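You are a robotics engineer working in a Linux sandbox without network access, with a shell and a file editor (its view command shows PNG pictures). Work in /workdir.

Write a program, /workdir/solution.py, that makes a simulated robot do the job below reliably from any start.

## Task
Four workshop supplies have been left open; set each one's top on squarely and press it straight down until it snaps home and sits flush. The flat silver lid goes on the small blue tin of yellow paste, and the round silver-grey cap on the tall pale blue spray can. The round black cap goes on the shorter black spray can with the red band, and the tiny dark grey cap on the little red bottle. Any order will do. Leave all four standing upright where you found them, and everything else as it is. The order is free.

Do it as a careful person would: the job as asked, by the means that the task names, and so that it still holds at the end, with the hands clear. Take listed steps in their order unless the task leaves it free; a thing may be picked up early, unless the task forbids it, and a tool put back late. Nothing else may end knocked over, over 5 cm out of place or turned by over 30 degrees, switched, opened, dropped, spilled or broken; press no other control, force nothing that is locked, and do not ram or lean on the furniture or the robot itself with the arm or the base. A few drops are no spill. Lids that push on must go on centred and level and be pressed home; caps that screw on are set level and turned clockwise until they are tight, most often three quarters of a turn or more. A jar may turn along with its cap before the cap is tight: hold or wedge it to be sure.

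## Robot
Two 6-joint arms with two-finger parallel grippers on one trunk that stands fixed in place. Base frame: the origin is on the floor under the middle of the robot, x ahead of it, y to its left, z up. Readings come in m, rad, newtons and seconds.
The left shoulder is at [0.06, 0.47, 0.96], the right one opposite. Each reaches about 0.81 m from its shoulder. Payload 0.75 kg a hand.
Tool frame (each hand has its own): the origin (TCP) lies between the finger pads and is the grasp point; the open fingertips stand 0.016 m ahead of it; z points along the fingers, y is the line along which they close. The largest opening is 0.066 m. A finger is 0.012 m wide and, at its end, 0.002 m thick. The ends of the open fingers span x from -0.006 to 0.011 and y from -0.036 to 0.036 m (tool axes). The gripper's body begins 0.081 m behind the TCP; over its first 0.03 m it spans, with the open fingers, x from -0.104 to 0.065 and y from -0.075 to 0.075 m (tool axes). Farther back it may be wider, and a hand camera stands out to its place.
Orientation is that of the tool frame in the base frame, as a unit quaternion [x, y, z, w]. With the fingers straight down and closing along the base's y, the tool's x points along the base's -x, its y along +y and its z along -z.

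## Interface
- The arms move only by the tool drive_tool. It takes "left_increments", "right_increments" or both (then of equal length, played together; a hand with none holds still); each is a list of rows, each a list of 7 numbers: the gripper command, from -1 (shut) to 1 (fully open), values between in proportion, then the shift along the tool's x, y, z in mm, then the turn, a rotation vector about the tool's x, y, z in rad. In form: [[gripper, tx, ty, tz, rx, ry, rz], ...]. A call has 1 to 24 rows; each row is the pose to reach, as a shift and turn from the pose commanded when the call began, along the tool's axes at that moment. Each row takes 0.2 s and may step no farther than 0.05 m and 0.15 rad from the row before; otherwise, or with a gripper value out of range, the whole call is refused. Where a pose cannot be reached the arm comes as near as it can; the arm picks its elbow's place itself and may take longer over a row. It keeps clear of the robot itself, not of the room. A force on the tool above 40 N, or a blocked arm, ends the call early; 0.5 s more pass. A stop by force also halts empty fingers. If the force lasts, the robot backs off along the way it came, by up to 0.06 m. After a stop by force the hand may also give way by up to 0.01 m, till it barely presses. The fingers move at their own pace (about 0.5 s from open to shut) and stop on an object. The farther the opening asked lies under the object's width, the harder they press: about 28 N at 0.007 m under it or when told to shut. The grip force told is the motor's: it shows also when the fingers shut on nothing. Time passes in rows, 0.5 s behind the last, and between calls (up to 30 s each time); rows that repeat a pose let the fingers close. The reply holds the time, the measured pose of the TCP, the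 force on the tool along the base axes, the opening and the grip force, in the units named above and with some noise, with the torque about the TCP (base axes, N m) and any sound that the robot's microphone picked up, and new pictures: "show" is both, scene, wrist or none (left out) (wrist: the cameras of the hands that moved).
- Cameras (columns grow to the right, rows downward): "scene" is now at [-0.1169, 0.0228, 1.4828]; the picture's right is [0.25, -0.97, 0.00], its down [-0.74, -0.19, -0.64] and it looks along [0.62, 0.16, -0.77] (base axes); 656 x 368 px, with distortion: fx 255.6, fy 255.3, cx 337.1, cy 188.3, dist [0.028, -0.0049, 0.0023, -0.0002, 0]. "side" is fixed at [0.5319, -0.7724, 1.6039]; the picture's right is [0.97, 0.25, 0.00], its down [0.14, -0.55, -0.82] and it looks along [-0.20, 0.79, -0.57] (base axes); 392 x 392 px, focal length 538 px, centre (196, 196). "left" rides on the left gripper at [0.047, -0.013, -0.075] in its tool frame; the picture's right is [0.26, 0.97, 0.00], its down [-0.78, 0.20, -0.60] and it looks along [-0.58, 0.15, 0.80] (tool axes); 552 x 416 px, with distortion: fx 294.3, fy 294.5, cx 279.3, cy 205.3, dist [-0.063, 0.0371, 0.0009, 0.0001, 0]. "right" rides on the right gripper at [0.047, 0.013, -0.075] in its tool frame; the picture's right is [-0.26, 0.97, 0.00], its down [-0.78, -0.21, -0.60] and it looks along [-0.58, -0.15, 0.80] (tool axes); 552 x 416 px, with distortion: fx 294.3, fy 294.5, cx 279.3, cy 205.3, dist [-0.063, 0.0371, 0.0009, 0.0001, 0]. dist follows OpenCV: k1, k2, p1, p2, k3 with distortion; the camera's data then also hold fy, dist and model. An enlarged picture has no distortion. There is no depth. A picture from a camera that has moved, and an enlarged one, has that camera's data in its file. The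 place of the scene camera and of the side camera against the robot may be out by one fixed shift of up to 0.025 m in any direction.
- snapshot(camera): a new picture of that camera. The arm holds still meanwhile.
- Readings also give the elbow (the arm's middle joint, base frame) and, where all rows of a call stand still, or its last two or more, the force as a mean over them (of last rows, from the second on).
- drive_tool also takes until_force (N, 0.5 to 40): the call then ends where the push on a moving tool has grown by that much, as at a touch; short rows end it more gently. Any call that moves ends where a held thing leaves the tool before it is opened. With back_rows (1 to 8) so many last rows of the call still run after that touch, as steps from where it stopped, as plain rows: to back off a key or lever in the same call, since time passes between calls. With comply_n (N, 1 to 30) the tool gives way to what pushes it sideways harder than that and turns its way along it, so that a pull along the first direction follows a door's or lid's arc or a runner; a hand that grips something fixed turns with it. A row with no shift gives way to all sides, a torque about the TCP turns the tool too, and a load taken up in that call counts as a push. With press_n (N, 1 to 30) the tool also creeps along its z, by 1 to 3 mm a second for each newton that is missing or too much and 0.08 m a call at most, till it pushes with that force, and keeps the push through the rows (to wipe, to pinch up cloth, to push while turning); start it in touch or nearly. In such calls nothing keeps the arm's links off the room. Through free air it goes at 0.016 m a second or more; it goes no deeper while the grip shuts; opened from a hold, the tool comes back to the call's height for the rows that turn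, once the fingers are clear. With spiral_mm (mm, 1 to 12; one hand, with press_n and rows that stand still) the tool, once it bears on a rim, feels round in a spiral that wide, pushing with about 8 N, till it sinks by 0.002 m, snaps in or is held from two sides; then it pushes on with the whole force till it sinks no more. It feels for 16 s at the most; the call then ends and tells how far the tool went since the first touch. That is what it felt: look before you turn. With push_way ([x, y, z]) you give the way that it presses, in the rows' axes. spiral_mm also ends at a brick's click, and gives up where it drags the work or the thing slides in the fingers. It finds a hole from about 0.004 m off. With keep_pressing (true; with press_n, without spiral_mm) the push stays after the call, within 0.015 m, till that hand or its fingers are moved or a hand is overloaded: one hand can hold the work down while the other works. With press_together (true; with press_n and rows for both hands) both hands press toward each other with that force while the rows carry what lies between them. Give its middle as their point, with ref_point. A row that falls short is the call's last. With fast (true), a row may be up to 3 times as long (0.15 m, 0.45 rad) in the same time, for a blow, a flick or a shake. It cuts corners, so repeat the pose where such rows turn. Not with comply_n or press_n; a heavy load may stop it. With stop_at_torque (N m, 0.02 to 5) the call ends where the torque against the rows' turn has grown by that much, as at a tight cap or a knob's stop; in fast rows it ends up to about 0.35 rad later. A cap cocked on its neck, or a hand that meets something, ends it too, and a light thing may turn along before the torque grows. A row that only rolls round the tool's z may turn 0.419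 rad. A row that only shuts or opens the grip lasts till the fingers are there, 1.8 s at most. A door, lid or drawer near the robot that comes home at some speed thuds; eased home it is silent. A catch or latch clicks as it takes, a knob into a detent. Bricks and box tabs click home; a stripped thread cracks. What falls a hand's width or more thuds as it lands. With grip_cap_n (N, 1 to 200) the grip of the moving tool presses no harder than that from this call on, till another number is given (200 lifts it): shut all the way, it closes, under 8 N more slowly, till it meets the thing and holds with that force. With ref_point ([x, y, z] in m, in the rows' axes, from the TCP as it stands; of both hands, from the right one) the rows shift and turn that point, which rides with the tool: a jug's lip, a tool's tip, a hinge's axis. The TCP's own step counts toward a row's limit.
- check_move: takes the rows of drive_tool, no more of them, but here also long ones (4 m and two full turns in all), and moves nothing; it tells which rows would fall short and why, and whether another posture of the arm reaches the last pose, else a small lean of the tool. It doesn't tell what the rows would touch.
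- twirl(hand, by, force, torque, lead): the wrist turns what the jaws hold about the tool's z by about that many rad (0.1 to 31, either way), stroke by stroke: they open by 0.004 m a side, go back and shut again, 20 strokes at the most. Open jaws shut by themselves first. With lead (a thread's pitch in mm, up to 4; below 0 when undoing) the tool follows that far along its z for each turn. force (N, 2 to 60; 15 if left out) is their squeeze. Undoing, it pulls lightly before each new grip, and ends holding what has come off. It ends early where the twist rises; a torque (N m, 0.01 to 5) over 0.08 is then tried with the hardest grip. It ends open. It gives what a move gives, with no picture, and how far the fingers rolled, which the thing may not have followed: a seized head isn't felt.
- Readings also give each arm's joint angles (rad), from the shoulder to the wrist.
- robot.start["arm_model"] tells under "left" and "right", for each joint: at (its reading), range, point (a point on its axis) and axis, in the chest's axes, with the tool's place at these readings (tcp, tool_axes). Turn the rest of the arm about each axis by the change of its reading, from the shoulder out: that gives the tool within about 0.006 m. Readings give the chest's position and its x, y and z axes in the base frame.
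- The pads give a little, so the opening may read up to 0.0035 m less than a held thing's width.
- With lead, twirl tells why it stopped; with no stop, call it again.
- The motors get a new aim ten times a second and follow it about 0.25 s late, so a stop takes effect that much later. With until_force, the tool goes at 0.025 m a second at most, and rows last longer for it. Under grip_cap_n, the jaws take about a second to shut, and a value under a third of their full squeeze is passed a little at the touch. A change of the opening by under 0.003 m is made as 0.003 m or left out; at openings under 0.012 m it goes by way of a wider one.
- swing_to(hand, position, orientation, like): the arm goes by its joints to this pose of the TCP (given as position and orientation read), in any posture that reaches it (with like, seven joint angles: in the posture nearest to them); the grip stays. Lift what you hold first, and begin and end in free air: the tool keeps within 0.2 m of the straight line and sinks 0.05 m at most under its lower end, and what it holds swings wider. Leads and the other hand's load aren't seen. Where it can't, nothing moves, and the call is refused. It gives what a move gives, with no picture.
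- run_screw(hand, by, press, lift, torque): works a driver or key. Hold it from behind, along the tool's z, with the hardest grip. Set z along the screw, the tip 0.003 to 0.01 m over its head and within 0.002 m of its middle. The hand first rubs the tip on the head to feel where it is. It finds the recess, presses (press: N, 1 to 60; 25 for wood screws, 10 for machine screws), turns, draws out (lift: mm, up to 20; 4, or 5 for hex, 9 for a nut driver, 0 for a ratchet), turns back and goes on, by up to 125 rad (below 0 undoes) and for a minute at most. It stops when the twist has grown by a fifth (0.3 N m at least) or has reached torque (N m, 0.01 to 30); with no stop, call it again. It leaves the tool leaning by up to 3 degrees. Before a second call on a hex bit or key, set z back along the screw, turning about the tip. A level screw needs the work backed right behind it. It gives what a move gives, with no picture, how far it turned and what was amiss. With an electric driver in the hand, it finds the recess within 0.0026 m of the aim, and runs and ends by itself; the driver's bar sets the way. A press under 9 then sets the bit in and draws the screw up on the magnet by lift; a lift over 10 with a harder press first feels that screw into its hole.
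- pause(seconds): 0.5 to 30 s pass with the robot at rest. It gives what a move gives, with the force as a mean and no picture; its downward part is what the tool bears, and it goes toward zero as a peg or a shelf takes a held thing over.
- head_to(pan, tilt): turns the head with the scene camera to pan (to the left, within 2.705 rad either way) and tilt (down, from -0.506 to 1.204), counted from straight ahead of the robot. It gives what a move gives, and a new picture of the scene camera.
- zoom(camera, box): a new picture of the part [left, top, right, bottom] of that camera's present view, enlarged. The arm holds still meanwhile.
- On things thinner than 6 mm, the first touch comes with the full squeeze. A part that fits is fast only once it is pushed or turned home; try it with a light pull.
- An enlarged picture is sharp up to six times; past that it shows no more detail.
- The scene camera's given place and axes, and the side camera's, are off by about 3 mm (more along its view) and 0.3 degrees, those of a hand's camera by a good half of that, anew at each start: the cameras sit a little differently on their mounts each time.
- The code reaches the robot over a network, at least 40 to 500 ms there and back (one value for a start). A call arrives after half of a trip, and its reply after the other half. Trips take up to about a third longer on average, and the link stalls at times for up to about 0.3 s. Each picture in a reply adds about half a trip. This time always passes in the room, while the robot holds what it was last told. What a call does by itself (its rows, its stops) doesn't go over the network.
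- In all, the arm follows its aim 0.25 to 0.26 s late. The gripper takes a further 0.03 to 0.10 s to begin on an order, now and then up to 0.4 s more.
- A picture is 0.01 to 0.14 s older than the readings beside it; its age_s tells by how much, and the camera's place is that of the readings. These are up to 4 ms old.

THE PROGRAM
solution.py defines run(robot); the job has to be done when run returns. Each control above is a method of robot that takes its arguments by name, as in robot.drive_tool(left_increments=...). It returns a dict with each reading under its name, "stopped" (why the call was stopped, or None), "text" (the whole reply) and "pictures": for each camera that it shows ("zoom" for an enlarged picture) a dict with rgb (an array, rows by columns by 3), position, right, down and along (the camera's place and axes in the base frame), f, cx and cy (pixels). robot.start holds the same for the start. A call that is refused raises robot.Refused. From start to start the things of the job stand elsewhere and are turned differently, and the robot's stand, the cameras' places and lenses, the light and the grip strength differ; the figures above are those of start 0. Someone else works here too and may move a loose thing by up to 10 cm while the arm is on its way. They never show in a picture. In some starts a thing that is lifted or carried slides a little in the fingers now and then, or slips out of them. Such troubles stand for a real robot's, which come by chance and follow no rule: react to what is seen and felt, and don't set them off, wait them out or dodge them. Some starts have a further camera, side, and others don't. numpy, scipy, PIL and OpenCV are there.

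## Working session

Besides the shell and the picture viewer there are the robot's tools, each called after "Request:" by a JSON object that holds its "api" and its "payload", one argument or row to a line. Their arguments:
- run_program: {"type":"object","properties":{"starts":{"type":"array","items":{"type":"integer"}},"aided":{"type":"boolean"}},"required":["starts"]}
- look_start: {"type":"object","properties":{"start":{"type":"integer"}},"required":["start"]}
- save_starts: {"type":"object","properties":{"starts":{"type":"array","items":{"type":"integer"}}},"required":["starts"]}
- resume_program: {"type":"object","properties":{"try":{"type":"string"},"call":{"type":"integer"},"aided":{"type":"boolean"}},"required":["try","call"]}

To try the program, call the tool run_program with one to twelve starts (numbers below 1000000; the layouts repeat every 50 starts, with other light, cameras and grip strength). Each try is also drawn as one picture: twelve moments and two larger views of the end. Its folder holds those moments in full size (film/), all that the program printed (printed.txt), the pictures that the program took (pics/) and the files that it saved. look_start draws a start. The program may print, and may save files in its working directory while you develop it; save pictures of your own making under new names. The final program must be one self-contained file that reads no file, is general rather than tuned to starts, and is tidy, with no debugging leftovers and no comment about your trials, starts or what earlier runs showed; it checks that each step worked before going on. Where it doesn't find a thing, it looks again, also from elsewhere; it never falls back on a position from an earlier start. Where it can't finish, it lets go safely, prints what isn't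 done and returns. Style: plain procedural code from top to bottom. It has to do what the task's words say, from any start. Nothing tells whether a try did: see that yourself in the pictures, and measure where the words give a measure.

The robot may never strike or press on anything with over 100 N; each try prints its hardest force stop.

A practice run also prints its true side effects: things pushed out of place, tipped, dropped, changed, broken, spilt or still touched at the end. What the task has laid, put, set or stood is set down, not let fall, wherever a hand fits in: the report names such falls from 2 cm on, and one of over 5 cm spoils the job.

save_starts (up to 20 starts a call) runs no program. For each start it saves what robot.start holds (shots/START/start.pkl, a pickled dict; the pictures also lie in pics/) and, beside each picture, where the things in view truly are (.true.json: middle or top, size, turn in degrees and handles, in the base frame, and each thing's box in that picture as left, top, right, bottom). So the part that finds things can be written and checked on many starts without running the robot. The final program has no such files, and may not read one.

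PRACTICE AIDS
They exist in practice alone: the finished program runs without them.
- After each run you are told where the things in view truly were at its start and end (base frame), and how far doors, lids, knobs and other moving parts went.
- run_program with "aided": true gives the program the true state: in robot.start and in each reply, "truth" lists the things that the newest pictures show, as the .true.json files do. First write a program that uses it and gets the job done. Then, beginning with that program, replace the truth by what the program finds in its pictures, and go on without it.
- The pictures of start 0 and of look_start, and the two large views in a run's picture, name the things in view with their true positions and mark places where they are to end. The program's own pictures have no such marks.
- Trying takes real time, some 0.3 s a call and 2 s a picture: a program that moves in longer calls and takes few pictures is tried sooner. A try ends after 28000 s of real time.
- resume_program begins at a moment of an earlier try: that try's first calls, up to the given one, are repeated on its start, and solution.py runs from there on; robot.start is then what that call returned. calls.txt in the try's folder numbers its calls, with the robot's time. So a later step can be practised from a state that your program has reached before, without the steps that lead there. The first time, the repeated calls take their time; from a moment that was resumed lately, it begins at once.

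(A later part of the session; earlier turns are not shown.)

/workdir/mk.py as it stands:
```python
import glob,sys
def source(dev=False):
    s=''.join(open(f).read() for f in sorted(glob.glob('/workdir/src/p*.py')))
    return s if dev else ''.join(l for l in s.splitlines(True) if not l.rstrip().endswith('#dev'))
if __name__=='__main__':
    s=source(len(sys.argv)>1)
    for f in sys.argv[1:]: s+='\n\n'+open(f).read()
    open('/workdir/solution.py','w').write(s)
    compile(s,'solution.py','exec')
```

```bash
cd /workdir && cat src/p5_motion.py src/p6_plan.py
```

```text
# ---------------------------------------------------------------- moving the arms

FULL_GAP = 0.066
TRAIL = np.array([0.002, 0.0, 0.005, 0.0025, 0.003, 0.0015])  # rad by which friction holds each joint back
SHOULDER_TRAIL = 0.0055  # the same for a rising shoulder, for each N m that it bears
SLACK = np.array([0, 1.0, 0, 0, 0, 0])  # the ways at which the command lies on the joints
REVERSING_COST = np.array([2.0, 4.0, 2.0, 1.0, 1.0, 1.0])


class Trouble(Exception):
    """A step did not work."""


def listen(job, reply):
    """A snap means that the top in work has gone home."""
    if job.top and "snap" in (reply.get("heard") or ""):
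        job.top.done = True
    if reply.get("heard") or reply.get("stopped"): log('   EVENT', reply.get("time_s"), reply.get("heard"), reply.get("stopped"))  #dev
    return reply


def note(job, reply):
    """Take in the readings of a reply."""
    for arm in job.arms.values():
        arm.read = pose(Rotation.from_quat(reply[arm.name + "_orientation"]).as_matrix(), reply[arm.name + "_position"])
        arm.q = inverse(arm, arm.read)
        arm.gap = reply[arm.name + "_finger_gap"]
        arm.force = np.array(reply.get(arm.name + "_mean force", reply[arm.name + "_force"]))
    job.reply = reply  #dev
    return listen(job, reply)


def trail(arm, q, way):
    """How far the command lies from joints that last moved the given way."""
    lead = TRAIL * way
    lead[1] = SHOULDER_TRAIL * weight_torques(arm, q)[1] * (way[1] - 1) / 2
    return lead


def play(job, arm, aims, **options):
    """Send commanded joint angles as rows; returns the last reply, or raises Trouble where the robot stops them."""
    for first in range(0, len(aims), 24):
        batch = aims[first:first + 24]
        steps = inv(forward(arm, arm.aim)) @ np.array([forward(arm, aim) for aim in batch])
        rows = np.c_[np.full(len(batch), 2 * arm.opening / FULL_GAP - 1), steps[:, :3, 3] / MM, turn_vector(steps[:, :3, :3])]
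        reply = note(job, job.robot.drive_tool(**{arm.name + "_increments": rows.tolist()}, **options))
        arm.aim = batch[-1]
        if reply["stopped"]:
            arm.aim, arm.way = arm.q, SLACK
            raise Trouble("the %s arm was stopped: %s" % (arm.name, reply["stopped"]))
    return reply


def spaced(arm, first, last, pace):
    """Rows from one command to another, none longer than pace (m) or turning too fast."""
    _, _, axes, tips = links(arm, np.linspace(first, last, 21))
    turns = norm(turn_vector(axes[1:] @ np.swapaxes(axes[:-1], 1, 2)), axis=1)
    count = 20 * max(norm(np.diff(tips, axis=0), axis=1).max() / pace, turns.max() / 0.1)
    return list(np.linspace(first, last, int(max(count, np.abs(last - first).max() / 0.15)) + 2)[1:])


def travel(job, arm, path, pace=0.025):
    """Move through joint angles, taking up each joint's friction first where it turns round."""
    aims, q = [arm.aim], arm.q
    for goal in path:
        way = np.where(np.abs(goal - q) > 1e-6, np.sign(goal - q), arm.way)
        if np.any(way != arm.way):
            aims += spaced(arm, aims[-1], aims[-1] + trail(arm, q, way) - trail(arm, q, arm.way), 0.04)
        aims += spaced(arm, aims[-1], aims[-1] + goal - q + trail(arm, goal, way) - trail(arm, q, way), pace)
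        q, arm.way = goal, way
    play(job, arm, aims[1:] + aims[-1:])


def set_fingers(job, arm, opening, force=200):
    arm.opening = min(opening, FULL_GAP)
    play(job, arm, [arm.aim] * 8, grip_cap_n=force)


def correction(job, arm, tool, tolerance):
    """The joint changes worth making toward a tool frame; friction makes small ones unsure, so few are used."""
    goal = joints_for(job, arm, tool)
    weighted = jacobian(arm, goal) / tolerance[:, None]
    miss, best, least = weighted @ (goal - arm.q), None, np.inf
    for used in itertools.product((False, True), repeat=6):
        used, change = np.array(used), np.zeros(6)
        change[used] = np.linalg.lstsq(weighted[:, used], miss, rcond=None)[0]
        cost = (np.sum((weighted @ change - miss) ** 2) + np.sum((change - goal + arm.q) ** 2) / 0.03 ** 2
                + np.where(change * arm.way < 0, REVERSING_COST, 0.5) @ used)
        if cost < least:
            best, least = change, cost
    return best


def settle(job, arm, tool, tolerance, tries=8):
    """Bring the tool to a frame close by, to within about the tolerance on each of the six axes."""
    for _ in range(tries):
        change = correction(job, arm, tool, tolerance)
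        if not change.any():
            break
        q0, w0, l0 = arm.q, arm.way, arm.aim - arm.q  #dev
        travel(job, arm, [arm.q + change], 0.006)
        MOVES.write(' '.join('%.5f' % x for x in np.r_[arm.name == 'left', q0, w0, l0, change, arm.q - q0, arm.aim - arm.q]) + '\n'); MOVES.flush()  #dev


def hand_frame(place, heading, pitch, roll=0.0):
    """A tool frame whose fingers lean from straight down by pitch toward heading, with the camera behind."""
    return pose(turn(UP * heading) @ turn((0, np.pi - pitch, 0)) @ turn((roll, 0, 0)), place)


def parked(arm):
    return inverse(arm, hand_frame((0.28, arm.shoulder[1], 1.2), 0, 0))


# ---------------------------------------------------------------- taking pictures

SURVEY_FOCUS = 1400.0  # px
# Places, headings, pitches and rolls from which the left hand looks at the bench, well above the cans.
VIEWS = ((0.40, 0.36, 1.17, -0.9, -0.1, 0.0), (0.48, 0.42, 1.17, -0.1, 0.1, 0.4), (0.32, 0.38, 1.16, -0.2, -0.1, -0.4),
         (0.46, 0.30, 1.18, -1.5, 0.6, 0.0), (0.36, 0.10, 1.18, -0.3, 0.5, 0.0))


def tagged(picture, arm):
    """The picture with its centre counted from the middle of the first pixel, and the state of its arm."""
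    state = dict(q=arm.q, read=arm.read, gap=arm.gap) if arm else {}
    return dict(picture, cx=picture["cx"] - 0.5, cy=picture["cy"] - 0.5, arm=arm, **state)


def enlarged(job, picture, middle, factor):
    size = np.array(picture["rgb"].shape[1::-1])
    half = size / factor / 2
    middle = np.clip(middle, half, size - half)
    box = np.round(np.r_[middle - half, middle + half]).astype(int).tolist()
    camera = picture["arm"].name if picture["arm"] else "scene"
    return tagged(listen(job, job.robot.zoom(camera=camera, box=box))["pictures"]["zoom"], picture["arm"])


def take_survey(job):
    """One sharp picture of the whole work area from the head."""
    picture = tagged(note(job, job.robot.head_to(pan=0.0, tilt=0.75))["pictures"]["scene"], None)
    camera = given_camera(picture)
    return stitched([enlarged(job, picture, project(picture, camera, placed(camera, np.array([u, v, 1]))), SURVEY_FOCUS / picture["f"])
                     for v in (0.09, -0.16) for u in (-0.66, -0.22, 0.22, 0.66)])


def hand_picture(job, arm):
    """A new picture from a hand's camera, which also refines the calibration."""
    picture = tagged(play(job, arm, [arm.aim], show="wrist")["pictures"][arm.name], arm)
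    picture["calibrated"] = calibrate(job, picture)
    return picture


def viewpoints(arm):
    side = np.sign(arm.shoulder[1])
    return [inverse(arm, hand_frame((x, side * y, z), side * heading, pitch, side * roll)) for x, y, z, heading, pitch, roll in VIEWS]


def calibrate_arm(job, arm):
    """Show the bench to a hand's camera in several postures; the arm is ready for work if it is recognised."""
    good = 0
    for q in viewpoints(arm):
        travel(job, arm, [q])
        picture = hand_picture(job, arm)
        seat_camera(job, picture)
        good += picture["calibrated"]
    log('  calibrated', good)  #dev
    travel(job, arm, [parked(arm)])
    arm.ready = good >= 2


# ---------------------------------------------------------------- planning

WORK_AREA = np.array([(0.3, -0.6), (0.8, 0.6)])
ALL_TURNS = np.arange(72) * np.pi / 36
CLUTTER = (0.63, 0.66, 0.76, 0.86), (0, 0.035, 0.045, 0.45)  # how high other things rise toward the back of the bench


def block(xs, ys, zs):
    """Points on the faces of a box given in mm, at most 14 mm apart."""
    steps = [np.linspace(low, high, int((high - low) / 14) + 2) for low, high in (xs, ys, zs)]
    points = np.stack(np.meshgrid(*steps), -1).reshape(-1, 3)
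    return points[np.any((points == points.min(0)) | (points == points.max(0)), 1)] * MM


FINGER_POINTS = np.vstack([block((back, front), (0, thick), (z, z)) for z, back, front, thick in (
    (15.8, -2, 10, 2), (4, -6, 12, 7), (-10, -11, 15, 13), (-25, -16, 18, 20), (-40, -21, 21, 25), (-57, -26, 28, 27))])
PALM_POINTS = np.vstack([block((-30, 25), (-75, 75), (-100, -78)), block((40, 65), (-25, 25), (-100, -80)),
                         block((-40, 20), (-30, 30), (-145, -100)), block((-115, -60), (-22, 22), (-140, -95))])
LIMB_RADII = np.array([32, 30, 30, 30, 28, 24, 20, 20, 20, 20, 28, 38, 38]) * MM  # from the hand to the elbow
TIP = np.array([(-1.2, 0, 15.8), (9.3, 0, 15.8)]) * MM
CAMERA_CORNER = np.array([65, 0, -80]) * MM


def clearance(job, arm, q, opening, beside=(), load=None):
    """How far the arm stays from the bench and the things, for each row of joint readings.

    The load is a top with its frame in the hand. It and the fingers may touch the things beside them, and the bench."""
    errors = job.errors[arm.errors]
    elbow, wrist, axes, tip = links(arm, bent(arm, errors, q))
    fingers = np.vstack([(FINGER_POINTS + (0, opening / 2, 0)) * (1, side, 1) for side in (-1, 1)])
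    if load:
        fingers = np.vstack([fingers, placed(load[1], load[0].skin)])
    points = np.vstack([fingers, PALM_POINTS]) @ np.swapaxes(axes, 1, 2) + tip[:, None]
    limbs = [wrist + 0.04 * axes[..., 2]] + [wrist + share * (elbow - wrist) for share in np.linspace(0, 1, len(LIMB_RADII) - 1)]
    points = np.concatenate([points, np.stack(limbs, 1)], 1) + errors[15:18]
    x, y, z = points.transpose(2, 0, 1).astype(np.float32, order="C")
    least = z - BENCH - np.interp(x, *CLUTTER).astype(np.float32)
    if beside:
        least[:, :len(fingers)] = 1
    for thing in job.things.values():
        if thing.frame is not None and not (load and thing is load[0]):
            first = len(fingers) if any(thing is other for other in beside) else 0
            place = thing.frame[:3, 3].tolist()
            away = np.sqrt((x[:, first:] - place[0]) ** 2 + (y[:, first:] - place[1]) ** 2)
            for radius, height in thing.bulk.tolist() if away.min() < 0.12 else ():
                out, over = away - radius, z[:, first:] - (place[2] + height)
                gap = np.sqrt(np.maximum(out, 0) ** 2 + np.maximum(over, 0) ** 2) + np.minimum(np.maximum(out, over), 0)
                least[:, first:] = np.minimum(least[:, first:], gap)
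    least[:, -len(limbs):] -= LIMB_RADII
    return least.min(1)


def awkwardness(arm, q):
    """A cost for postures near the end of the arm's reach, a straight wrist or a joint's limit."""
    margin = np.minimum(q - arm.limits[:, 0], arm.limits[:, 1] - q).min(-1)
    elbow, wrist = q[..., 2] - arm.bend, q[..., 4]
    cost = (np.maximum(0.2 / np.maximum(elbow - 0.15, 0.01) ** 2 - 0.5, 0) + 8 * np.maximum(0.55 - wrist, 0) ** 2
            + 10 * np.maximum(0.3 - margin, 0) ** 2 + 0.1 * q[..., 3] ** 2)
    return np.where((elbow < 0.2) | (wrist < 0.2) | (margin < 0.07), np.inf, cost)


def grip_frame(top, pitch, pushing=False):
    """The tool in the top's axes when its fingertips, leaning by pitch, grip the top or push on its middle."""
    axes = hand_frame((0, 0, 0), 0, pitch)
    tips = placed(axes, TIP)
    lowest = tips[tips[:, 2].argmin()]
    if pushing:
        return shifted(axes, UP * top.height - lowest - (tips.mean(0) - lowest) * (1, 0, 0) * np.exp(-pitch / (8 * DEG)))
    contact = lowest + (tips.mean(0) - lowest) * np.cos(pitch) ** 2
    rise = max(top.tip_height - lowest[2], top.soft * (9 * MM - placed(axes, CAMERA_CORNER)[2]))
    return shifted(axes, (2 * MM * np.sin(pitch) - contact[0], 0, min(rise, top.height - 8 * MM * top.soft - lowest[2])))


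def opening_for(top):
    return min(top.width + 14 * MM, FULL_GAP)


def heading_costs(job, arm, top, grip, spot, turns, heights, load):
    """What it costs the hand to come straight down on a frame, for each turn of the top against that frame."""
    q = joints_for(job, arm, [[raised(spot, height, turned) @ grip for height in heights] for turned in turns])
    costs = awkwardness(arm, q).max(1) + np.abs(q[:, 0, 3] - q[:, -1, 3])
    possible = np.isfinite(costs)
    if possible.any():
        beside = (top, top.base) if heights[0] or spot[2, 3] > BENCH + 3 * MM else (top,)
        room = clearance(job, arm, q[possible].reshape(-1, 6), opening_for(top), beside, load).reshape(-1, len(heights)).min(1)
        costs[possible] += np.where(room < 3 * MM, np.inf, np.maximum(25 * MM - room, 0) ** 2 / (10 * MM) ** 2)
    return costs


def best_heading(job, arm, top, grip, spot, heights, load=None, any_way=False):
    turns = ALL_TURNS if any_way or top.yaws == 1 else np.array([0, np.pi])
    costs = heading_costs(job, arm, top, grip, spot, turns, heights, load)
    return costs.min(), turns[costs.argmin()]


def rolls(top):
    """The angles about its long side at which the hand may meet a top over its base, each with its cost."""
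    angles = (0, -7, 7, -11, 11, -15, 15) if top.yaws > 1 else (0,)
    return [(angle * DEG, 2 * bool(angle) + (angle / 10) ** 2) for angle in angles]


def plan_setting(job, arm, top, grip):
    """The best way to bring a gripped top down on its base: (cost, turn against the base, roll).

    Where the hand cannot bring the lid down level, it lays it on with one long edge first."""
    best = np.inf, 0.0, 0.0
    for roll, cost in rolls(top):
        if cost < best[0]:
            more, turned = best_heading(job, arm, top, hinged(roll, -np.sign(roll) * top.width / 2) @ grip, top.base.frame,
                                        (top.seat, top.base.height + top.hover), (top, inv(grip)))
            best = min(best, (cost + more, turned, roll))
    return best


def plan_grip(job, top, taking=True, setting=True, pushing=False):
    """The best hand, grip and heading for taking a top, for setting it on, for both, or for pushing it home.

    After a failed try the costs are shuffled a little, so that another way gets its turn."""
    best = SimpleNamespace(cost=np.inf, setting=setting, pushing=pushing)
    flat = top.yaws > 1 and not pushing
    offsets = np.array((0, -12, 12, -24, 24)[:1 if not flat else 3 if setting else 5]) * MM
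    pitches = np.arange(*(6, 73) if not flat else (-21, 46) if setting else (-36, 55), 3) * DEG
    arms = [arm for arm in job.arms.values() if arm.ready]
    for (roll, cost), offset, arm, pitch in itertools.product(rolls(top) if flat and top.level else [(0, 0)], offsets, arms, pitches):
        grip = hinged(roll, np.sign(roll) * top.width / 2) @ shifted(grip_frame(top, pitch, pushing), (offset, 0, 0))
        cost += 2 * (pitch - top.pitch) ** 2 + (pitch < 0) + abs(offset) / (8 * MM) + job.random.uniform(0, min(top.failures, 2))
        turned = 0.0
        if cost < best.cost and taking:
            more, turned = best_heading(job, arm, top, grip, top.frame, (0, top.height + 8 * MM), any_way=pushing)
            cost += 0.6 * more
        if cost < best.cost and setting:
            cost += plan_setting(job, arm, top, grip)[0]
        if cost < best.cost:
            vars(best).update(cost=cost, arm=arm, grip=grip, turned=turned)
            best.text = '%s%s p%3.0f r%3.0f h%4.0f c%4.1f' % (arm.name[0], '%3.0f' % (offset / MM), pitch / DEG, roll / DEG, ((turned + yaw_of(top.frame)) / DEG + 180) % 360 - 180, cost)  #dev
    return best


def plan_step(job, top):
    """What to do next with a top: push it home, set it on, or first move it to a better place."""
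    if top.level and not top.pushed:
        push = plan_grip(job, top, setting=False, pushing=True)
        if np.isfinite(push.cost):
            return push
    direct = plan_grip(job, top)
    if direct.cost > 3:
        move = plan_grip(job, top, setting=False)
        move.cost += plan_grip(job, top, taking=False).cost + 3 + 2 * top.tries
        if move.cost < direct.cost:
            return move
    return direct


def free_spot(job, arm, top):
    """A frame on bare bench at which a held top can be set down, and from which it is best taken to its base."""
    others = [thing for thing in job.things.values() if thing is not top and thing.frame is not None]
    ideal, best, least = plan_grip(job, top, taking=False), None, np.inf
    for place in itertools.product(np.arange(bench_front(job) + 0.045, 0.58, 0.025), np.arange(*WORK_AREA[:, 1], 0.03)):
        if (is_bare(job, place + ring(0, 1, 1, 1)[:, :2] * np.tile([0.015, 0.035], 16)[:, None]).mean() > 0.9
                and all(norm(thing.frame[:2, 3] - place) > thing.bulk[0, 0] + 50 * MM for thing in others)):
            heights, load = (0, top.height + 8 * MM), (top, top.in_hand)
            costs = heading_costs(job, arm, top, inv(top.in_hand), standing(*place), ALL_TURNS, heights, load) + 5 * norm(top.frame[:2, 3] - place)
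            if costs.min() < least and np.isfinite(ideal.cost):
                again = np.minimum(heading_costs(job, ideal.arm, top, ideal.grip, standing(*place), ALL_TURNS, heights, load), 30)
                costs += np.minimum(again, np.roll(again, len(again) // 2)) if top.yaws > 1 else again.min()
            if costs.min() < least:
                best, least = standing(*place, ALL_TURNS[costs.argmin()]), costs.min()
    return best


def waypoints(job, arm, goal, count):
    """Postures at random about both ends of a way and between them, most of them raised, with a load level."""
    shares = np.clip(job.random.uniform(-0.5, 1.5, (count, 1)), 0, 1)
    plain = arm.q + shares * (goal - arm.q)
    frames = np.array([upright(forward(arm, q) @ arm.held.in_hand) @ inv(arm.held.in_hand) if arm.held else forward(arm, q) for q in plain])
    sizes = job.random.uniform(0.01, 0.2, (count, 1))
    frames[:, :3, 3] += sizes * job.random.normal((-0.2, 0, 0.4), 0.5, (count, 3)) * np.where(job.random.random((count, 3)) < 0.3, 0, 1)
    q = inverse(arm, frames, 0.45)
    q[:, [3, 5]] = np.where(np.abs(q - plain) < 2, q, plain)[:, [3, 5]]
    return np.clip(q, *(arm.limits + (0.07, -0.07)).T)


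def route(job, arm, goal):
    """Joint angles that lead to the goal well clear of everything, with a load kept level and low over the bench."""
    load = arm.held and (arm.held, arm.held.in_hand)
    opening, ends, barred = arm.gap if load else arm.opening, np.array([arm.q, goal]), 1e5
    end_room, end_tips, front = clearance(job, arm, ends, opening, load=load), links(arm, ends)[3], bench_front(job)

    def tolls(q):
        room, (_, _, axes, tips) = clearance(job, arm, q, opening, load=load), links(arm, q)
        away = norm(tips[:, None] - end_tips, axis=-1)
        needed = np.minimum(np.minimum(np.maximum(end_room, 0) + 0.05 * away, end_room + 0.4 * away).min(1) - 2 * MM, 8 * MM)
        toll = 1 + (np.maximum(35 * MM - room, 0) / (10 * MM)) ** 2 + 2 * np.minimum(awkwardness(arm, q), 50) + barred * (room < needed)
        if load:
            toll += np.maximum(tips[:, 2] - BENCH - 0.04, 0) / 0.04 + 8 * (tips[:, 0] < front + 0.02) + 30 * (1 - axes[:, 2] @ load[1][:3, 2])
        return toll

    def apart(first, last):
        return norm(links(arm, first)[3] - links(arm, last)[3], axis=-1) + 0.05 * norm(first - last, axis=-1)

    for count in (120, 360):
        nodes = np.vstack([ends, waypoints(job, arm, goal, count)])
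        at_nodes = tolls(nodes)
        nodes, at_nodes = nodes[at_nodes < barred], at_nodes[at_nodes < barred]
        costs = apart(nodes[:, None], nodes[None]) * np.sqrt(np.outer(at_nodes, at_nodes)) + 0.05
        checked, best, least = set(), None, barred / 1000
        while len(checked) < 3 * count:
            before, path = dijkstra(costs, indices=0, return_predecessors=True)[1], [1]
            while path[0]:
                path.insert(0, before[path[0]])
            legs = list(zip(path, path[1:]))
            fresh = set(legs) - checked
            for a, b in fresh:
                q = np.linspace(nodes[a], nodes[b], int(np.abs(nodes[b] - nodes[a]).max() / 0.025) + 3)
                costs[a, b] = costs[b, a] = (apart(q[1:], q[:-1]).sum() + 0.01) * tolls(q).mean() + 0.05
            checked |= fresh
            total = sum(costs[leg] for leg in legs)
            if total < least:
                best, least = nodes[path[1:]], total
            if not fresh:
                break
        if best is not None:
            job.dbg = '%.2f n%d legs%d' % (least, len(checked), len(best))  #dev
            return best
    raise Trouble("the %s arm finds no clear way" % arm.name)
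```

```bash
cd /workdir && cat src/p7_hand.py
```

```text
# ---------------------------------------------------------------- close work

PAD_GIVE = 0.4 * MM
CARRYING_GRIP = 8  # N; a harder grip squashes the thin caps
HELD_SPREAD = np.array([2 * MM, 1 * MM, 2 * MM, 1.5 * DEG, 4 * DEG, 1.5 * DEG])
SWELL_SPREAD = np.array([0.008, 0.015])
CLOSE_SPREAD = np.array([5 * MM, 5 * MM, 1 * MM, 0.3 * DEG, 0.3 * DEG, 5 * DEG])
ROUGH = np.array([1.2 * MM] * 3 + [1 * DEG] * 3)
CENTRING = np.array([0.5 * MM, 0.5 * MM, 1.2 * MM] + [0.6 * DEG] * 3)
LOWERING = np.array([1.2 * MM, 1.2 * MM, 0.4 * MM] + [1.2 * DEG] * 3)
PRESSING = np.array([0.5 * MM, 0.5 * MM, 0.4 * MM] + [0.7 * DEG] * 3)


def corners(thing):
    return placed(thing.frame, np.vstack([part.points for part in parts_at(thing, thing.frame)]))


def close_up(job, picture, points):
    """The part of a hand's picture that shows the points, enlarged where that pays."""
    pixels = np.clip(project(picture, true_camera(job, picture), points), 0, picture["rgb"].shape[1::-1])
    low, high = pixels.min(0), pixels.max(0)
    factor = min(np.min(picture["rgb"].shape[1::-1] / (high - low + 30)), 3)
    return enlarged(job, picture, (low + high) / 2, factor) if factor > 1.3 else picture


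def locate(job, picture, thing, reach=0.0):
    """Refine the place of a standing thing, which may be off by reach; returns the share of edges that agree."""
    frame = thing.frame if leans(thing.frame) else standing(*thing.frame[:2, 3], yaw_of(thing.frame), thing.level)
    if reach:
        shifts = grid(reach, 1 * MM, (1, 1, 0))
        scores = scan(job, picture, thing, frame, shifts, blockers_of(job, picture, thing))
        frame = shifted(frame, shifts[np.argmax(scores - 3 * norm(shifts, axis=1))])
    frame, support = fit_standing(job, picture, thing, frame, CLOSE_SPREAD)
    job.dbg = '%.2f' % support, mmdeg(difference(frame, thing.frame))  #dev
    if support > 0.4:
        thing.frame = frame
    return support


def fit_held(job, picture, top, in_hand):
    """How the top sits in the fingers, starting from a guess: (share of edges that agree, frame in the hand, swell)."""
    tool = picture_tool(picture, job.errors)
    swell = np.array([min((picture["gap"] + PAD_GIVE) / top.width - 1, 0) * top.soft, 0])

    def moved(change):
        return tool @ nudged(np.eye(4), change[:6]) @ in_hand @ swelling(top, swell + change[6:])

    change, support = fit(job, picture, top, moved, np.r_[HELD_SPREAD, SWELL_SPREAD * (top.soft or 0.01)], (12, 8, 5, 3, 2, 1.5, 1.5))
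    return support, nudged(np.eye(4), change[:6]) @ in_hand, swell + change[6:]


def slid_guesses(job, picture, top):
    """The likeliest frames in the hand for a top that may have slid or swung between the fingers."""
    tool, shifts, guesses = picture_tool(picture, job.errors), grid(14 * MM, 1 * MM, (1, 0, 1)), []
    for swing in np.arange(-30, 31, 10) * DEG:
        in_hand = shifted(pose(turn((0, swing, 0)), (0, 0, 0)) @ shifted(top.in_hand, -TIP.mean(0)), TIP.mean(0))
        frame = tool @ in_hand @ swelling(top, top.swell)
        scores = scan(job, picture, top, frame, shifts @ tool[:3, :3].T, blockers_of(job, picture, top))
        guesses.append((scores.max(), shifted(in_hand, shifts[scores.argmax()])))
    return [in_hand for _, in_hand in sorted(guesses, key=lambda guess: -guess[0])[:3]]


def holds(arm):
    return arm.held is not None and 0.75 * arm.held.width < arm.gap < arm.held.width + 4 * MM


def look_at_top(job, arm, top, reach=0.0):
    picture = hand_picture(job, arm)
    if reach:
        locate(job, picture, top, reach)
    close = close_up(job, picture, corners(top))
    support = locate(job, close, top)
    log(' look', draw(job, close, [top]), int(picture['calibrated']), *job.dbg, top.frame[:3, 3] / MM, tru(job, top.name))  #dev
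    if support < 0.5:
        raise Trouble("the %s is not where it was" % top.name)


def look_at_held(job, arm, top, reach=0.0):
    """Measure how the top sits in the fingers and, given a reach, where its base stands; returns how well the base shows."""
    picture = hand_picture(job, arm)
    if not holds(arm):
        log(' lost', draw(job, picture, []), arm.gap / MM, tru(job, top.name))  #dev
        raise Trouble("the %s is not in the fingers" % top.name)
    top.frame = true_tool(job, arm) @ top.in_hand
    points = corners(top)
    if reach:
        below = corners(top.base)
        points = np.vstack([points, below[below[:, 2] > BENCH + top.seat - 45 * MM]])
    close = close_up(job, picture, points)
    support, in_hand, swell = fit_held(job, close, top, top.in_hand)
    s0 = support  #dev
    if support < 0.9 * top.support:
        others = [fit_held(job, close, top, guess) for guess in slid_guesses(job, picture, top)]
        support, in_hand, swell = max([(support + 0.03, in_hand, swell)] + others, key=lambda found: found[0])
    slip = mmdeg(difference(in_hand, top.in_hand)); job.dbg = ()  #dev
    if support < 0.45:
        log(' unseen', draw(job, picture, [top]), s0, support, arm.gap / MM, tru(job, top.name))  #dev
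        raise Trouble("the %s cannot be made out in the fingers" % top.name)
    top.support, top.in_hand, top.swell, top.frame = support, in_hand, swell, true_tool(job, arm) @ in_hand
    seen = locate(job, close, top.base, reach) if reach else 0.0
    log(' held', draw(job, close, [top, top.base] if reach else [top]), int(picture['calibrated']), s0, support, 'slip', slip, 'base', *job.dbg, 'REL', relative(top), 'sw', top.swell * 100, 'gap %.1f' % (arm.gap / MM), tru(job, top.name, top.base.name))  #dev
    return seen


def go(job, arm, goal):
    """Travel to a posture by a clear route, slowly at both of its ends."""
    vias = route(job, arm, goal)
    for k, via in enumerate(vias):
        if np.abs(via - arm.q).max() > 0.005:
            travel(job, arm, [via], 0.015 if k in (0, len(vias) - 1) else 0.025)


def slide(job, arm, tool, pace=0.008):
    """Move the tool along a straight line to a frame."""
    here = true_tool(job, arm)
    change = difference(tool, here)
    shares = np.linspace(0, 1, int(norm(change[:3]) / 0.015) + 2)[1:]
    travel(job, arm, [joints_for(job, arm, nudged(here, change * share)) for share in shares], pace)


def rise(job, arm, height):
    slide(job, arm, shifted(true_tool(job, arm), UP * height))


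def lowest_tip(tool, gap):
    return min(placed(tool, TIP + (0, side * gap / 2, 0))[:, 2].min() for side in (-1, 1))


def ease(job, arm):
    """Take the push off whatever the hand bears on."""
    play(job, arm, [arm.q + trail(arm, arm.q, arm.way)] * 2)


def let_go(job, arm, top):
    arm.held, top.swell = None, np.zeros(2)
    set_fingers(job, arm, opening_for(top))
    rise(job, arm, top.height + 8 * MM)


def pick_up(job, top, plan):
    arm = plan.arm

    def over(height):
        return raised(top.frame, height, plan.turned) @ plan.grip

    arm.opening = opening_for(top)
    go(job, arm, joints_for(job, arm, over(top.height + 15 * MM)))
    log(' route', job.dbg)  #dev
    look_at_top(job, arm, top, 12 * MM)
    for height in (top.height - top.tip_height + 7 * MM, 4.5 * MM):
        slide(job, arm, over(height), 0.006)
        settle(job, arm, over(height), CENTRING)
        look_at_top(job, arm, top)
    settle(job, arm, over(2 * MM), CENTRING, 3)
    settle(job, arm, over(0), LOWERING, 3)
    log(' off', mmdeg(difference(true_tool(job, arm), over(0))), 'F', arm.force)  #dev
    set_fingers(job, arm, 0, CARRYING_GRIP if top.height > 6 * MM else 200)
    top.in_hand = inv(true_tool(job, arm)) @ raised(top.frame, 0, plan.turned)
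    top.in_hand[1, 3] = inv(plan.grip)[1, 3]
    arm.held, top.support, top.carried, top.pushed = top, 0.75, True, False
    look_at_held(job, arm, top)
    rise(job, arm, top.base.height + top.hover - top.level if top.level else 22 * MM)
    top.level = 0.0
    look_at_held(job, arm, top)


def lower_to(job, arm, top, spot):
    """Bring a held top straight down on the bench at a frame and leave it there."""
    tool = spot @ inv(top.in_hand)
    for height in (8 * MM, 1 * MM):
        slide(job, arm, shifted(tool, UP * (height + max(BENCH + 1 * MM - lowest_tip(tool, arm.gap), 0))), 0.005)
    top.frame, top.level = spot, 0.0
    let_go(job, arm, top)


def put_down(job, arm, top):
    spot = free_spot(job, arm, top)
    if spot is None:
        raise Trouble("there is no room to set the %s down" % top.name)
    go(job, arm, joints_for(job, arm, shifted(spot, UP * 20 * MM) @ inv(top.in_hand)))
    log(' route', job.dbg, 'spot', spot[:3, 3] / MM, yaw_of(spot) / DEG)  #dev
    look_at_held(job, arm, top)
    lower_to(job, arm, top, spot)


def height_in(job, arm, over):
    """The height for which over(height) is where the tool stands."""
    return true_tool(job, arm)[2, 3] - over(0)[2, 3]


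def press(job, arm, top, over):
    """Push straight down in small steps, keeping the top centred and level, until it snaps home or will not."""
    for _ in range(30):
        height = height_in(job, arm, over)
        log('   step', relative(top, true_tool(job, arm) @ top.in_hand), 'F', arm.force, 'lead', (arm.aim - arm.q) / MM, 'gap %.1f' % (arm.gap / MM))  #dev
        if (top.done or height < top.seat - 5 * MM or arm.force[2] > 30
                or lowest_tip(true_tool(job, arm), arm.gap) < BENCH + top.shoulder + 0.5 * MM):
            break
        travel(job, arm, [arm.q + correction(job, arm, over(height - 1.5 * MM), PRESSING)], 0.003)
    ease(job, arm)


def check_base(job, arm, top):
    """Make sure that the base still stands under the held top, by the hand's camera or else by the head's.

    A base that neither shows is trusted where it has been found afresh at the same place, or is low and wholly hidden."""
    base = top.base
    expected, support = base.frame[:3, 3], look_at_held(job, arm, top, 4 * MM)
    if support < 0.65 and (support or base.height > 20 * MM):
        seen = find(job, take_survey(job), base)
        log(' head', job.found[-1], base.frame[:3, 3] / MM)  #dev
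        if norm(base.frame[:3, 3] - expected) > 8 * MM:
            raise Trouble("the %s has been moved" % base.name)
        if not seen and (base.doubted is None or norm(base.doubted - expected) > 8 * MM):
            base.doubted = expected
            raise Trouble("the %s does not show" % base.name)


def put_on(job, arm, top):
    base = top.base
    cost, turned, roll = plan_setting(job, arm, top, inv(top.in_hand))
    log(' setting c%.1f h%.0f r%.0f' % (cost, (turned + yaw_of(base.frame)) / DEG, roll / DEG))  #dev

    def over(height):
        return upright(base.frame, height, turned) @ hinged(roll, -np.sign(roll) * top.width / 2) @ inv(top.in_hand)

    def come_to(height):
        settle(job, arm, over(height_in(job, arm, over) - 1 * MM), ROUGH, 2)
        slide(job, arm, over(height), 0.005)
        settle(job, arm, over(height), CENTRING)

    go(job, arm, joints_for(job, arm, over(base.height + top.hover + 6 * MM)))
    log(' route', job.dbg)  #dev
    check_base(job, arm, top)
    for height in np.arange(base.height + top.hover, top.seat + 10 * MM, -12 * MM):
        come_to(height)
        look_at_held(job, arm, top, 2 * MM)
    if roll:
        come_to(top.seat + 2.5 * MM)
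        log(' lay', relative(top, true_tool(job, arm) @ top.in_hand))  #dev
    for _ in range(0 if roll else 2):
        if not top.done:
            come_to(top.seat + 7 * MM)
            set_fingers(job, arm, 0)
            look_at_held(job, arm, top, 2 * MM)
            settle(job, arm, over(top.seat + 6 * MM), CENTRING)
            press(job, arm, top, over)
    if not top.done and top.soft and height_in(job, arm, over) < top.seat - 5 * MM:
        raise Trouble("nothing bears the %s" % top.name)
    top.level, top.frame = top.seat, upright(base.frame, top.seat)
    let_go(job, arm, top)
    log(' end', draw(job, hand_picture(job, arm), [top, base]), top.done, tru(job, top.name, base.name))  #dev


def push_home(job, top, plan):
    """Press a top that lies loose on its base with the shut fingertips, if it lies centred."""
    arm, turned = plan.arm, yaw_of(top.frame) + plan.turned - yaw_of(top.base.frame)

    def over(height):
        return upright(top.base.frame, height, turned) @ plan.grip

    arm.opening, top.pushed = opening_for(top), True
    go(job, arm, joints_for(job, arm, over(top.seat + 25 * MM)))
    look_at_top(job, arm, top, 8 * MM)
    log(' lies', relative(top))  #dev
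    if norm(top.frame[:2, 3] - top.base.frame[:2, 3]) > 3 * MM and np.isfinite(plan_step(job, top).cost):
        raise Trouble("the %s lies off centre" % top.name)
    top.in_hand = inv(plan.grip)  #dev
    set_fingers(job, arm, 0)
    slide(job, arm, over(top.seat + 7 * MM), 0.005)
    settle(job, arm, over(top.seat + 7 * MM), CENTRING)
    press(job, arm, top, over)
    rise(job, arm, 25 * MM)
    log(' pushed', draw(job, hand_picture(job, arm), [top, top.base]), top.done, tru(job, top.name, top.base.name))  #dev
```

```bash
cd /workdir && cat src/p8_main.py
```

```text
# ---------------------------------------------------------------- the job

MOST_TRIES = 12  # steps spent on each top


def find(job, picture, thing):
    """Look for a thing where it was, all over the bench and, once it has been carried, on its base; True if it shows."""
    def around(frame, reach):
        return frame[:2, 3] - reach, frame[:2, 3] + reach

    def try_out(low, high, level, favour, *tilts):
        frame, score = search(job, picture, thing, low, high, level, *tilts)
        unmoved = score and thing.frame is not None and norm(frame[:3, 3] - thing.frame[:3, 3]) < 4 * MM
        job.found.append('%s%s:%.2f' % (thing.name[:3] + thing.name[-2:] if favour == level == 0 else '', '^' * (level > 0) + '/' * len(tilts), score))  #dev
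        if score > thing.least_score * (0.7 if unmoved else 1):
            finds.append((score + favour, frame, level))

    finds = []
    try_out(*WORK_AREA, 0.0, 0.0)
    if thing.frame is not None:
        try_out(*around(thing.frame, 5 * MM), thing.level, 0.03 + 0.1 * bool(thing.level))
    if thing.carried:
        try_out(*around(thing.base.frame, (110 if thing.done else 33) * MM), thing.seat, 0.1)
    if thing.carried and thing.prints and not thing.done and all(score < 0.88 + 0.1 * bool(level) for score, _, level in finds):
        try_out(*around(thing.frame, 120 * MM), 0.0, -0.03, LEANINGS)
    if finds:
        _, thing.frame, thing.level = max(finds, key=lambda found: found[0])
    if finds and thing.carried:
        thing.done &= thing.level > 0
        if thing.done:
            thing.base.frame = standing(*thing.frame[:2, 3], yaw_of(thing.frame if thing.yaws > 1 else thing.base.frame))
    job.found.append('|' if finds else '!|')  #dev
    return bool(finds)


def find_things(job):
    """Bring the places of all things up to date; for what the head does not see, the hands look from all sides."""
    picture, held = take_survey(job), [arm.held for arm in job.arms.values() if arm.held]
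    job.found = []  #dev
    for thing in sorted(job.things.values(), key=lambda thing: not thing.carried):
        covered = any(top.base is thing and top.level for top in job.tops)
        leant_on = any(top.base is thing and top.carried and top.seen and leans(top.frame) for top in job.tops)
        thing.seen = covered or any(thing is top for top in held) or find(job, picture, thing) or leant_on
    log('FOUND', draw(job, picture, [t for t in job.things.values() if t.frame is not None]), *job.found)  #dev
    sought = [thing for top in job.tops if not top.done for thing in (top, top.base) if not thing.seen and thing.searches < 2]
    for arm in job.arms.values():
        for q in viewpoints(arm) if arm.ready and not held else ():
            if not all(thing.seen for thing in sought):
                go(job, arm, q)
                picture = hand_picture(job, arm)
                picture = stitched([enlarged(job, picture, corner, 1.9) for corner in itertools.product((0, 1e4), repeat=2)])
                job.found = []  #dev
                for thing in sought:
                    thing.seen = thing.seen or find(job, picture, thing)
                log('SOUGHT', draw(job, picture, [t for t in job.things.values() if t.frame is not None]), *job.found)  #dev
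        park(job, arm)
    for thing in sought:
        thing.searches += not (thing.seen or held)


def park(job, arm):
    if not arm.held and np.abs(arm.q - parked(arm)).max() > 0.1:
        go(job, arm, parked(arm))


def finish_carrying(job, arm, setting):
    """Set the held top on its base if that is wanted and can be done, else put it down."""
    top = arm.held
    if setting and (top.base.seen or top.base.doubted is None) and np.isfinite(plan_setting(job, arm, top, inv(top.in_hand))[0]):
        put_on(job, arm, top)
    else:
        put_down(job, arm, top)


def work_on(job):
    """Take the next step of the job; False if there is none left that can be taken."""
    for arm in job.arms.values():
        if arm.held:
            arm.held.tries += 1
            look_at_held(job, arm, arm.held)
            finish_carrying(job, arm, arm.held.tries < MOST_TRIES and arm.held.failures < 3)
            return True
    best = None
    for top in job.tops:
        if top.seen and top.base.seen and not top.done and top.tries < MOST_TRIES and (best is None or best[1].cost > 15):
            plan = plan_step(job, top)
            if plan.cost < (best[1].cost if best else np.inf):
                best = top, plan
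    if best is None:
        return False
    job.top, plan = best
    log('==', job.top.name, 'push' if plan.pushing else 'set' if plan.setting else 'move', plan.text, 't %.0f' % job.reply["time_s"])  #dev
    job.top.tries += 1
    if plan.pushing:
        push_home(job, job.top, plan)
    else:
        pick_up(job, job.top, plan)
        finish_carrying(job, plan.arm, plan.setting)
    return True


def recover(job, arm):
    """After a trouble: open the hand unless it carries its top, and rise clear."""
    top = arm.held
    if top and (top.done or not holds(arm)):
        top.level = top.seat * top.done
        let_go(job, arm, top)
    elif top:
        rise(job, arm, np.clip(BENCH + top.base.height + top.hover - (true_tool(job, arm) @ top.in_hand)[2, 3], 5 * MM, 35 * MM))
    elif true_tool(job, arm)[2, 3] < BENCH + 0.23:
        rise(job, arm, 35 * MM)


def leave(job, arm):
    """Put down what the hand still holds, straight below if there is no better place, and park."""
    if arm.held:
        attempt(job, put_down, arm, arm.held)
    if arm.held:
        frame = true_tool(job, arm) @ arm.held.in_hand
        lower_to(job, arm, arm.held, standing(*frame[:2, 3], yaw_of(frame)))
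    park(job, arm)


def attempt(job, step, *arguments):
    """Take a step; if it goes wrong, say so, free the hands and return None."""
    try:
        return step(job, *arguments)
    except (Trouble, job.robot.Refused) as trouble:
        print("Trouble:", trouble)
        log('TROUBLE', trouble, job.reply["time_s"], [a.gap for a in job.arms.values()])  #dev
    if job.top:
        job.top.failures += 1
    for arm in job.arms.values():
        try:
            recover(job, arm)
        except (Trouble, job.robot.Refused) as trouble:
            print("Trouble:", trouble)
    return None


def prepare(job):
    """Park the arms, survey the bench and calibrate the cameras and the arms against it."""
    for arm in job.arms.values():
        travel(job, arm, [parked(arm)])
    job.survey = take_survey(job)
    mark_bare_bench(job, job.survey)
    for arm in job.arms.values():
        calibrate_arm(job, arm)
    return any(arm.ready for arm in job.arms.values())


def run(robot):
    things = describe_things()
    job = SimpleNamespace(robot=robot, arms={hand: describe_arm(robot.start, hand) for hand in HANDS}, things=things,
                          tops=[things[name] for name in ("lid", "tiny cap", "black cap", "silver cap")], top=None,
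                          errors=np.zeros(48), spread=np.diag(np.square(SCENE_SPREAD + 2 * ARM_SPREAD)),
                          random=np.random.default_rng(0))
    note(job, robot.start)
    for arm in job.arms.values():
        arm.aim = arm.q
        seat_camera(job, tagged(robot.start["pictures"][arm.name], arm))
    if attempt(job, prepare) or attempt(job, prepare):
        for _ in range(len(job.tops) * (MOST_TRIES + 1)):
            attempt(job, find_things)
            if attempt(job, work_on) is False:
                break
            for arm in job.arms.values():
                attempt(job, park, arm)
        for arm in job.arms.values():
            attempt(job, leave, arm)
    for top in job.tops:
        print("The %s is %s the %s." % (top.name, "fast on" if top.done else "NOT fast on", top.base.name))
    log('END', [top.done for top in job.tops], job.reply["time_s"], time.process_time())  #dev
```

```bash
cd /workdir && cp -r src src_020 && python mk.py dev_log.py && cat t38.py && cat dm.py && ls runs | tail -12
```

```text
import glob,re,sys,numpy as np
for d in sorted(sum([glob.glob('runs/'+a+'*') for a in sys.argv[1:]],[])):
    o=d[5:]+':'; cur=''
    for l in open(d+'/log.txt'):
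        if l.startswith('=='): cur=l.split()[1]; o+=' '+cur[:3]+('' if ' set ' in l else '(push)' if ' push ' in l else '(move)')
        m=re.search(r'slip \[([^\]]*)\]',l)
        if m:
            s=np.array(m.group(1).split(),float)
            if np.linalg.norm(s[:3])>1.6 or abs(s[4])>3.5: o+='[%.0fmm %.0fd]'%(np.linalg.norm(s[:3]),s[4])
        if l.startswith('TROUBLE'): o+=' <DROP>' if 'left the tool' in l else ' <FORCE>' if 'force' in l else ' <%s>'%' '.join(l.split()[1:7])
        if l.startswith(' head'): o+='H'
        if l.startswith('SOUGHT'): o+='s'
        if l.startswith('END'): o+=' '+('OK' if 'False' not in l else 'FAIL')+' %.0fs'%float(l.split()[-2])
    print(o)
import sys,glob,cv2,numpy as np
# dm.py rundir cols scale ids...
d=sorted(glob.glob('/workdir/runs/'+sys.argv[1]+'*'))[0]; cols=int(sys.argv[2]); sc=float(sys.argv[3])
ids=[int(x) for x in sys.argv[4:]]
fs=[d+'/d%03d.jpg'%i for i in ids] or sorted(glob.glob(d+'/d*.jpg'))
ims=[cv2.resize(cv2.imread(f),(int(552*sc),int(416*sc)),interpolation=cv2.INTER_AREA) for f in fs]
while len(ims)%cols: ims.append(ims[0]*0)
cv2.imwrite('/workdir/v/a.png',np.vstack([np.hstack(ims[r*cols:r*cols+cols]) for r in range(len(ims)//cols)]))
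017_start8
017_start9
018_start17
018_start20
018_start22
018_start5
018_start61
018_start65
018_start73
018_start9
019_start73
020_start73
```

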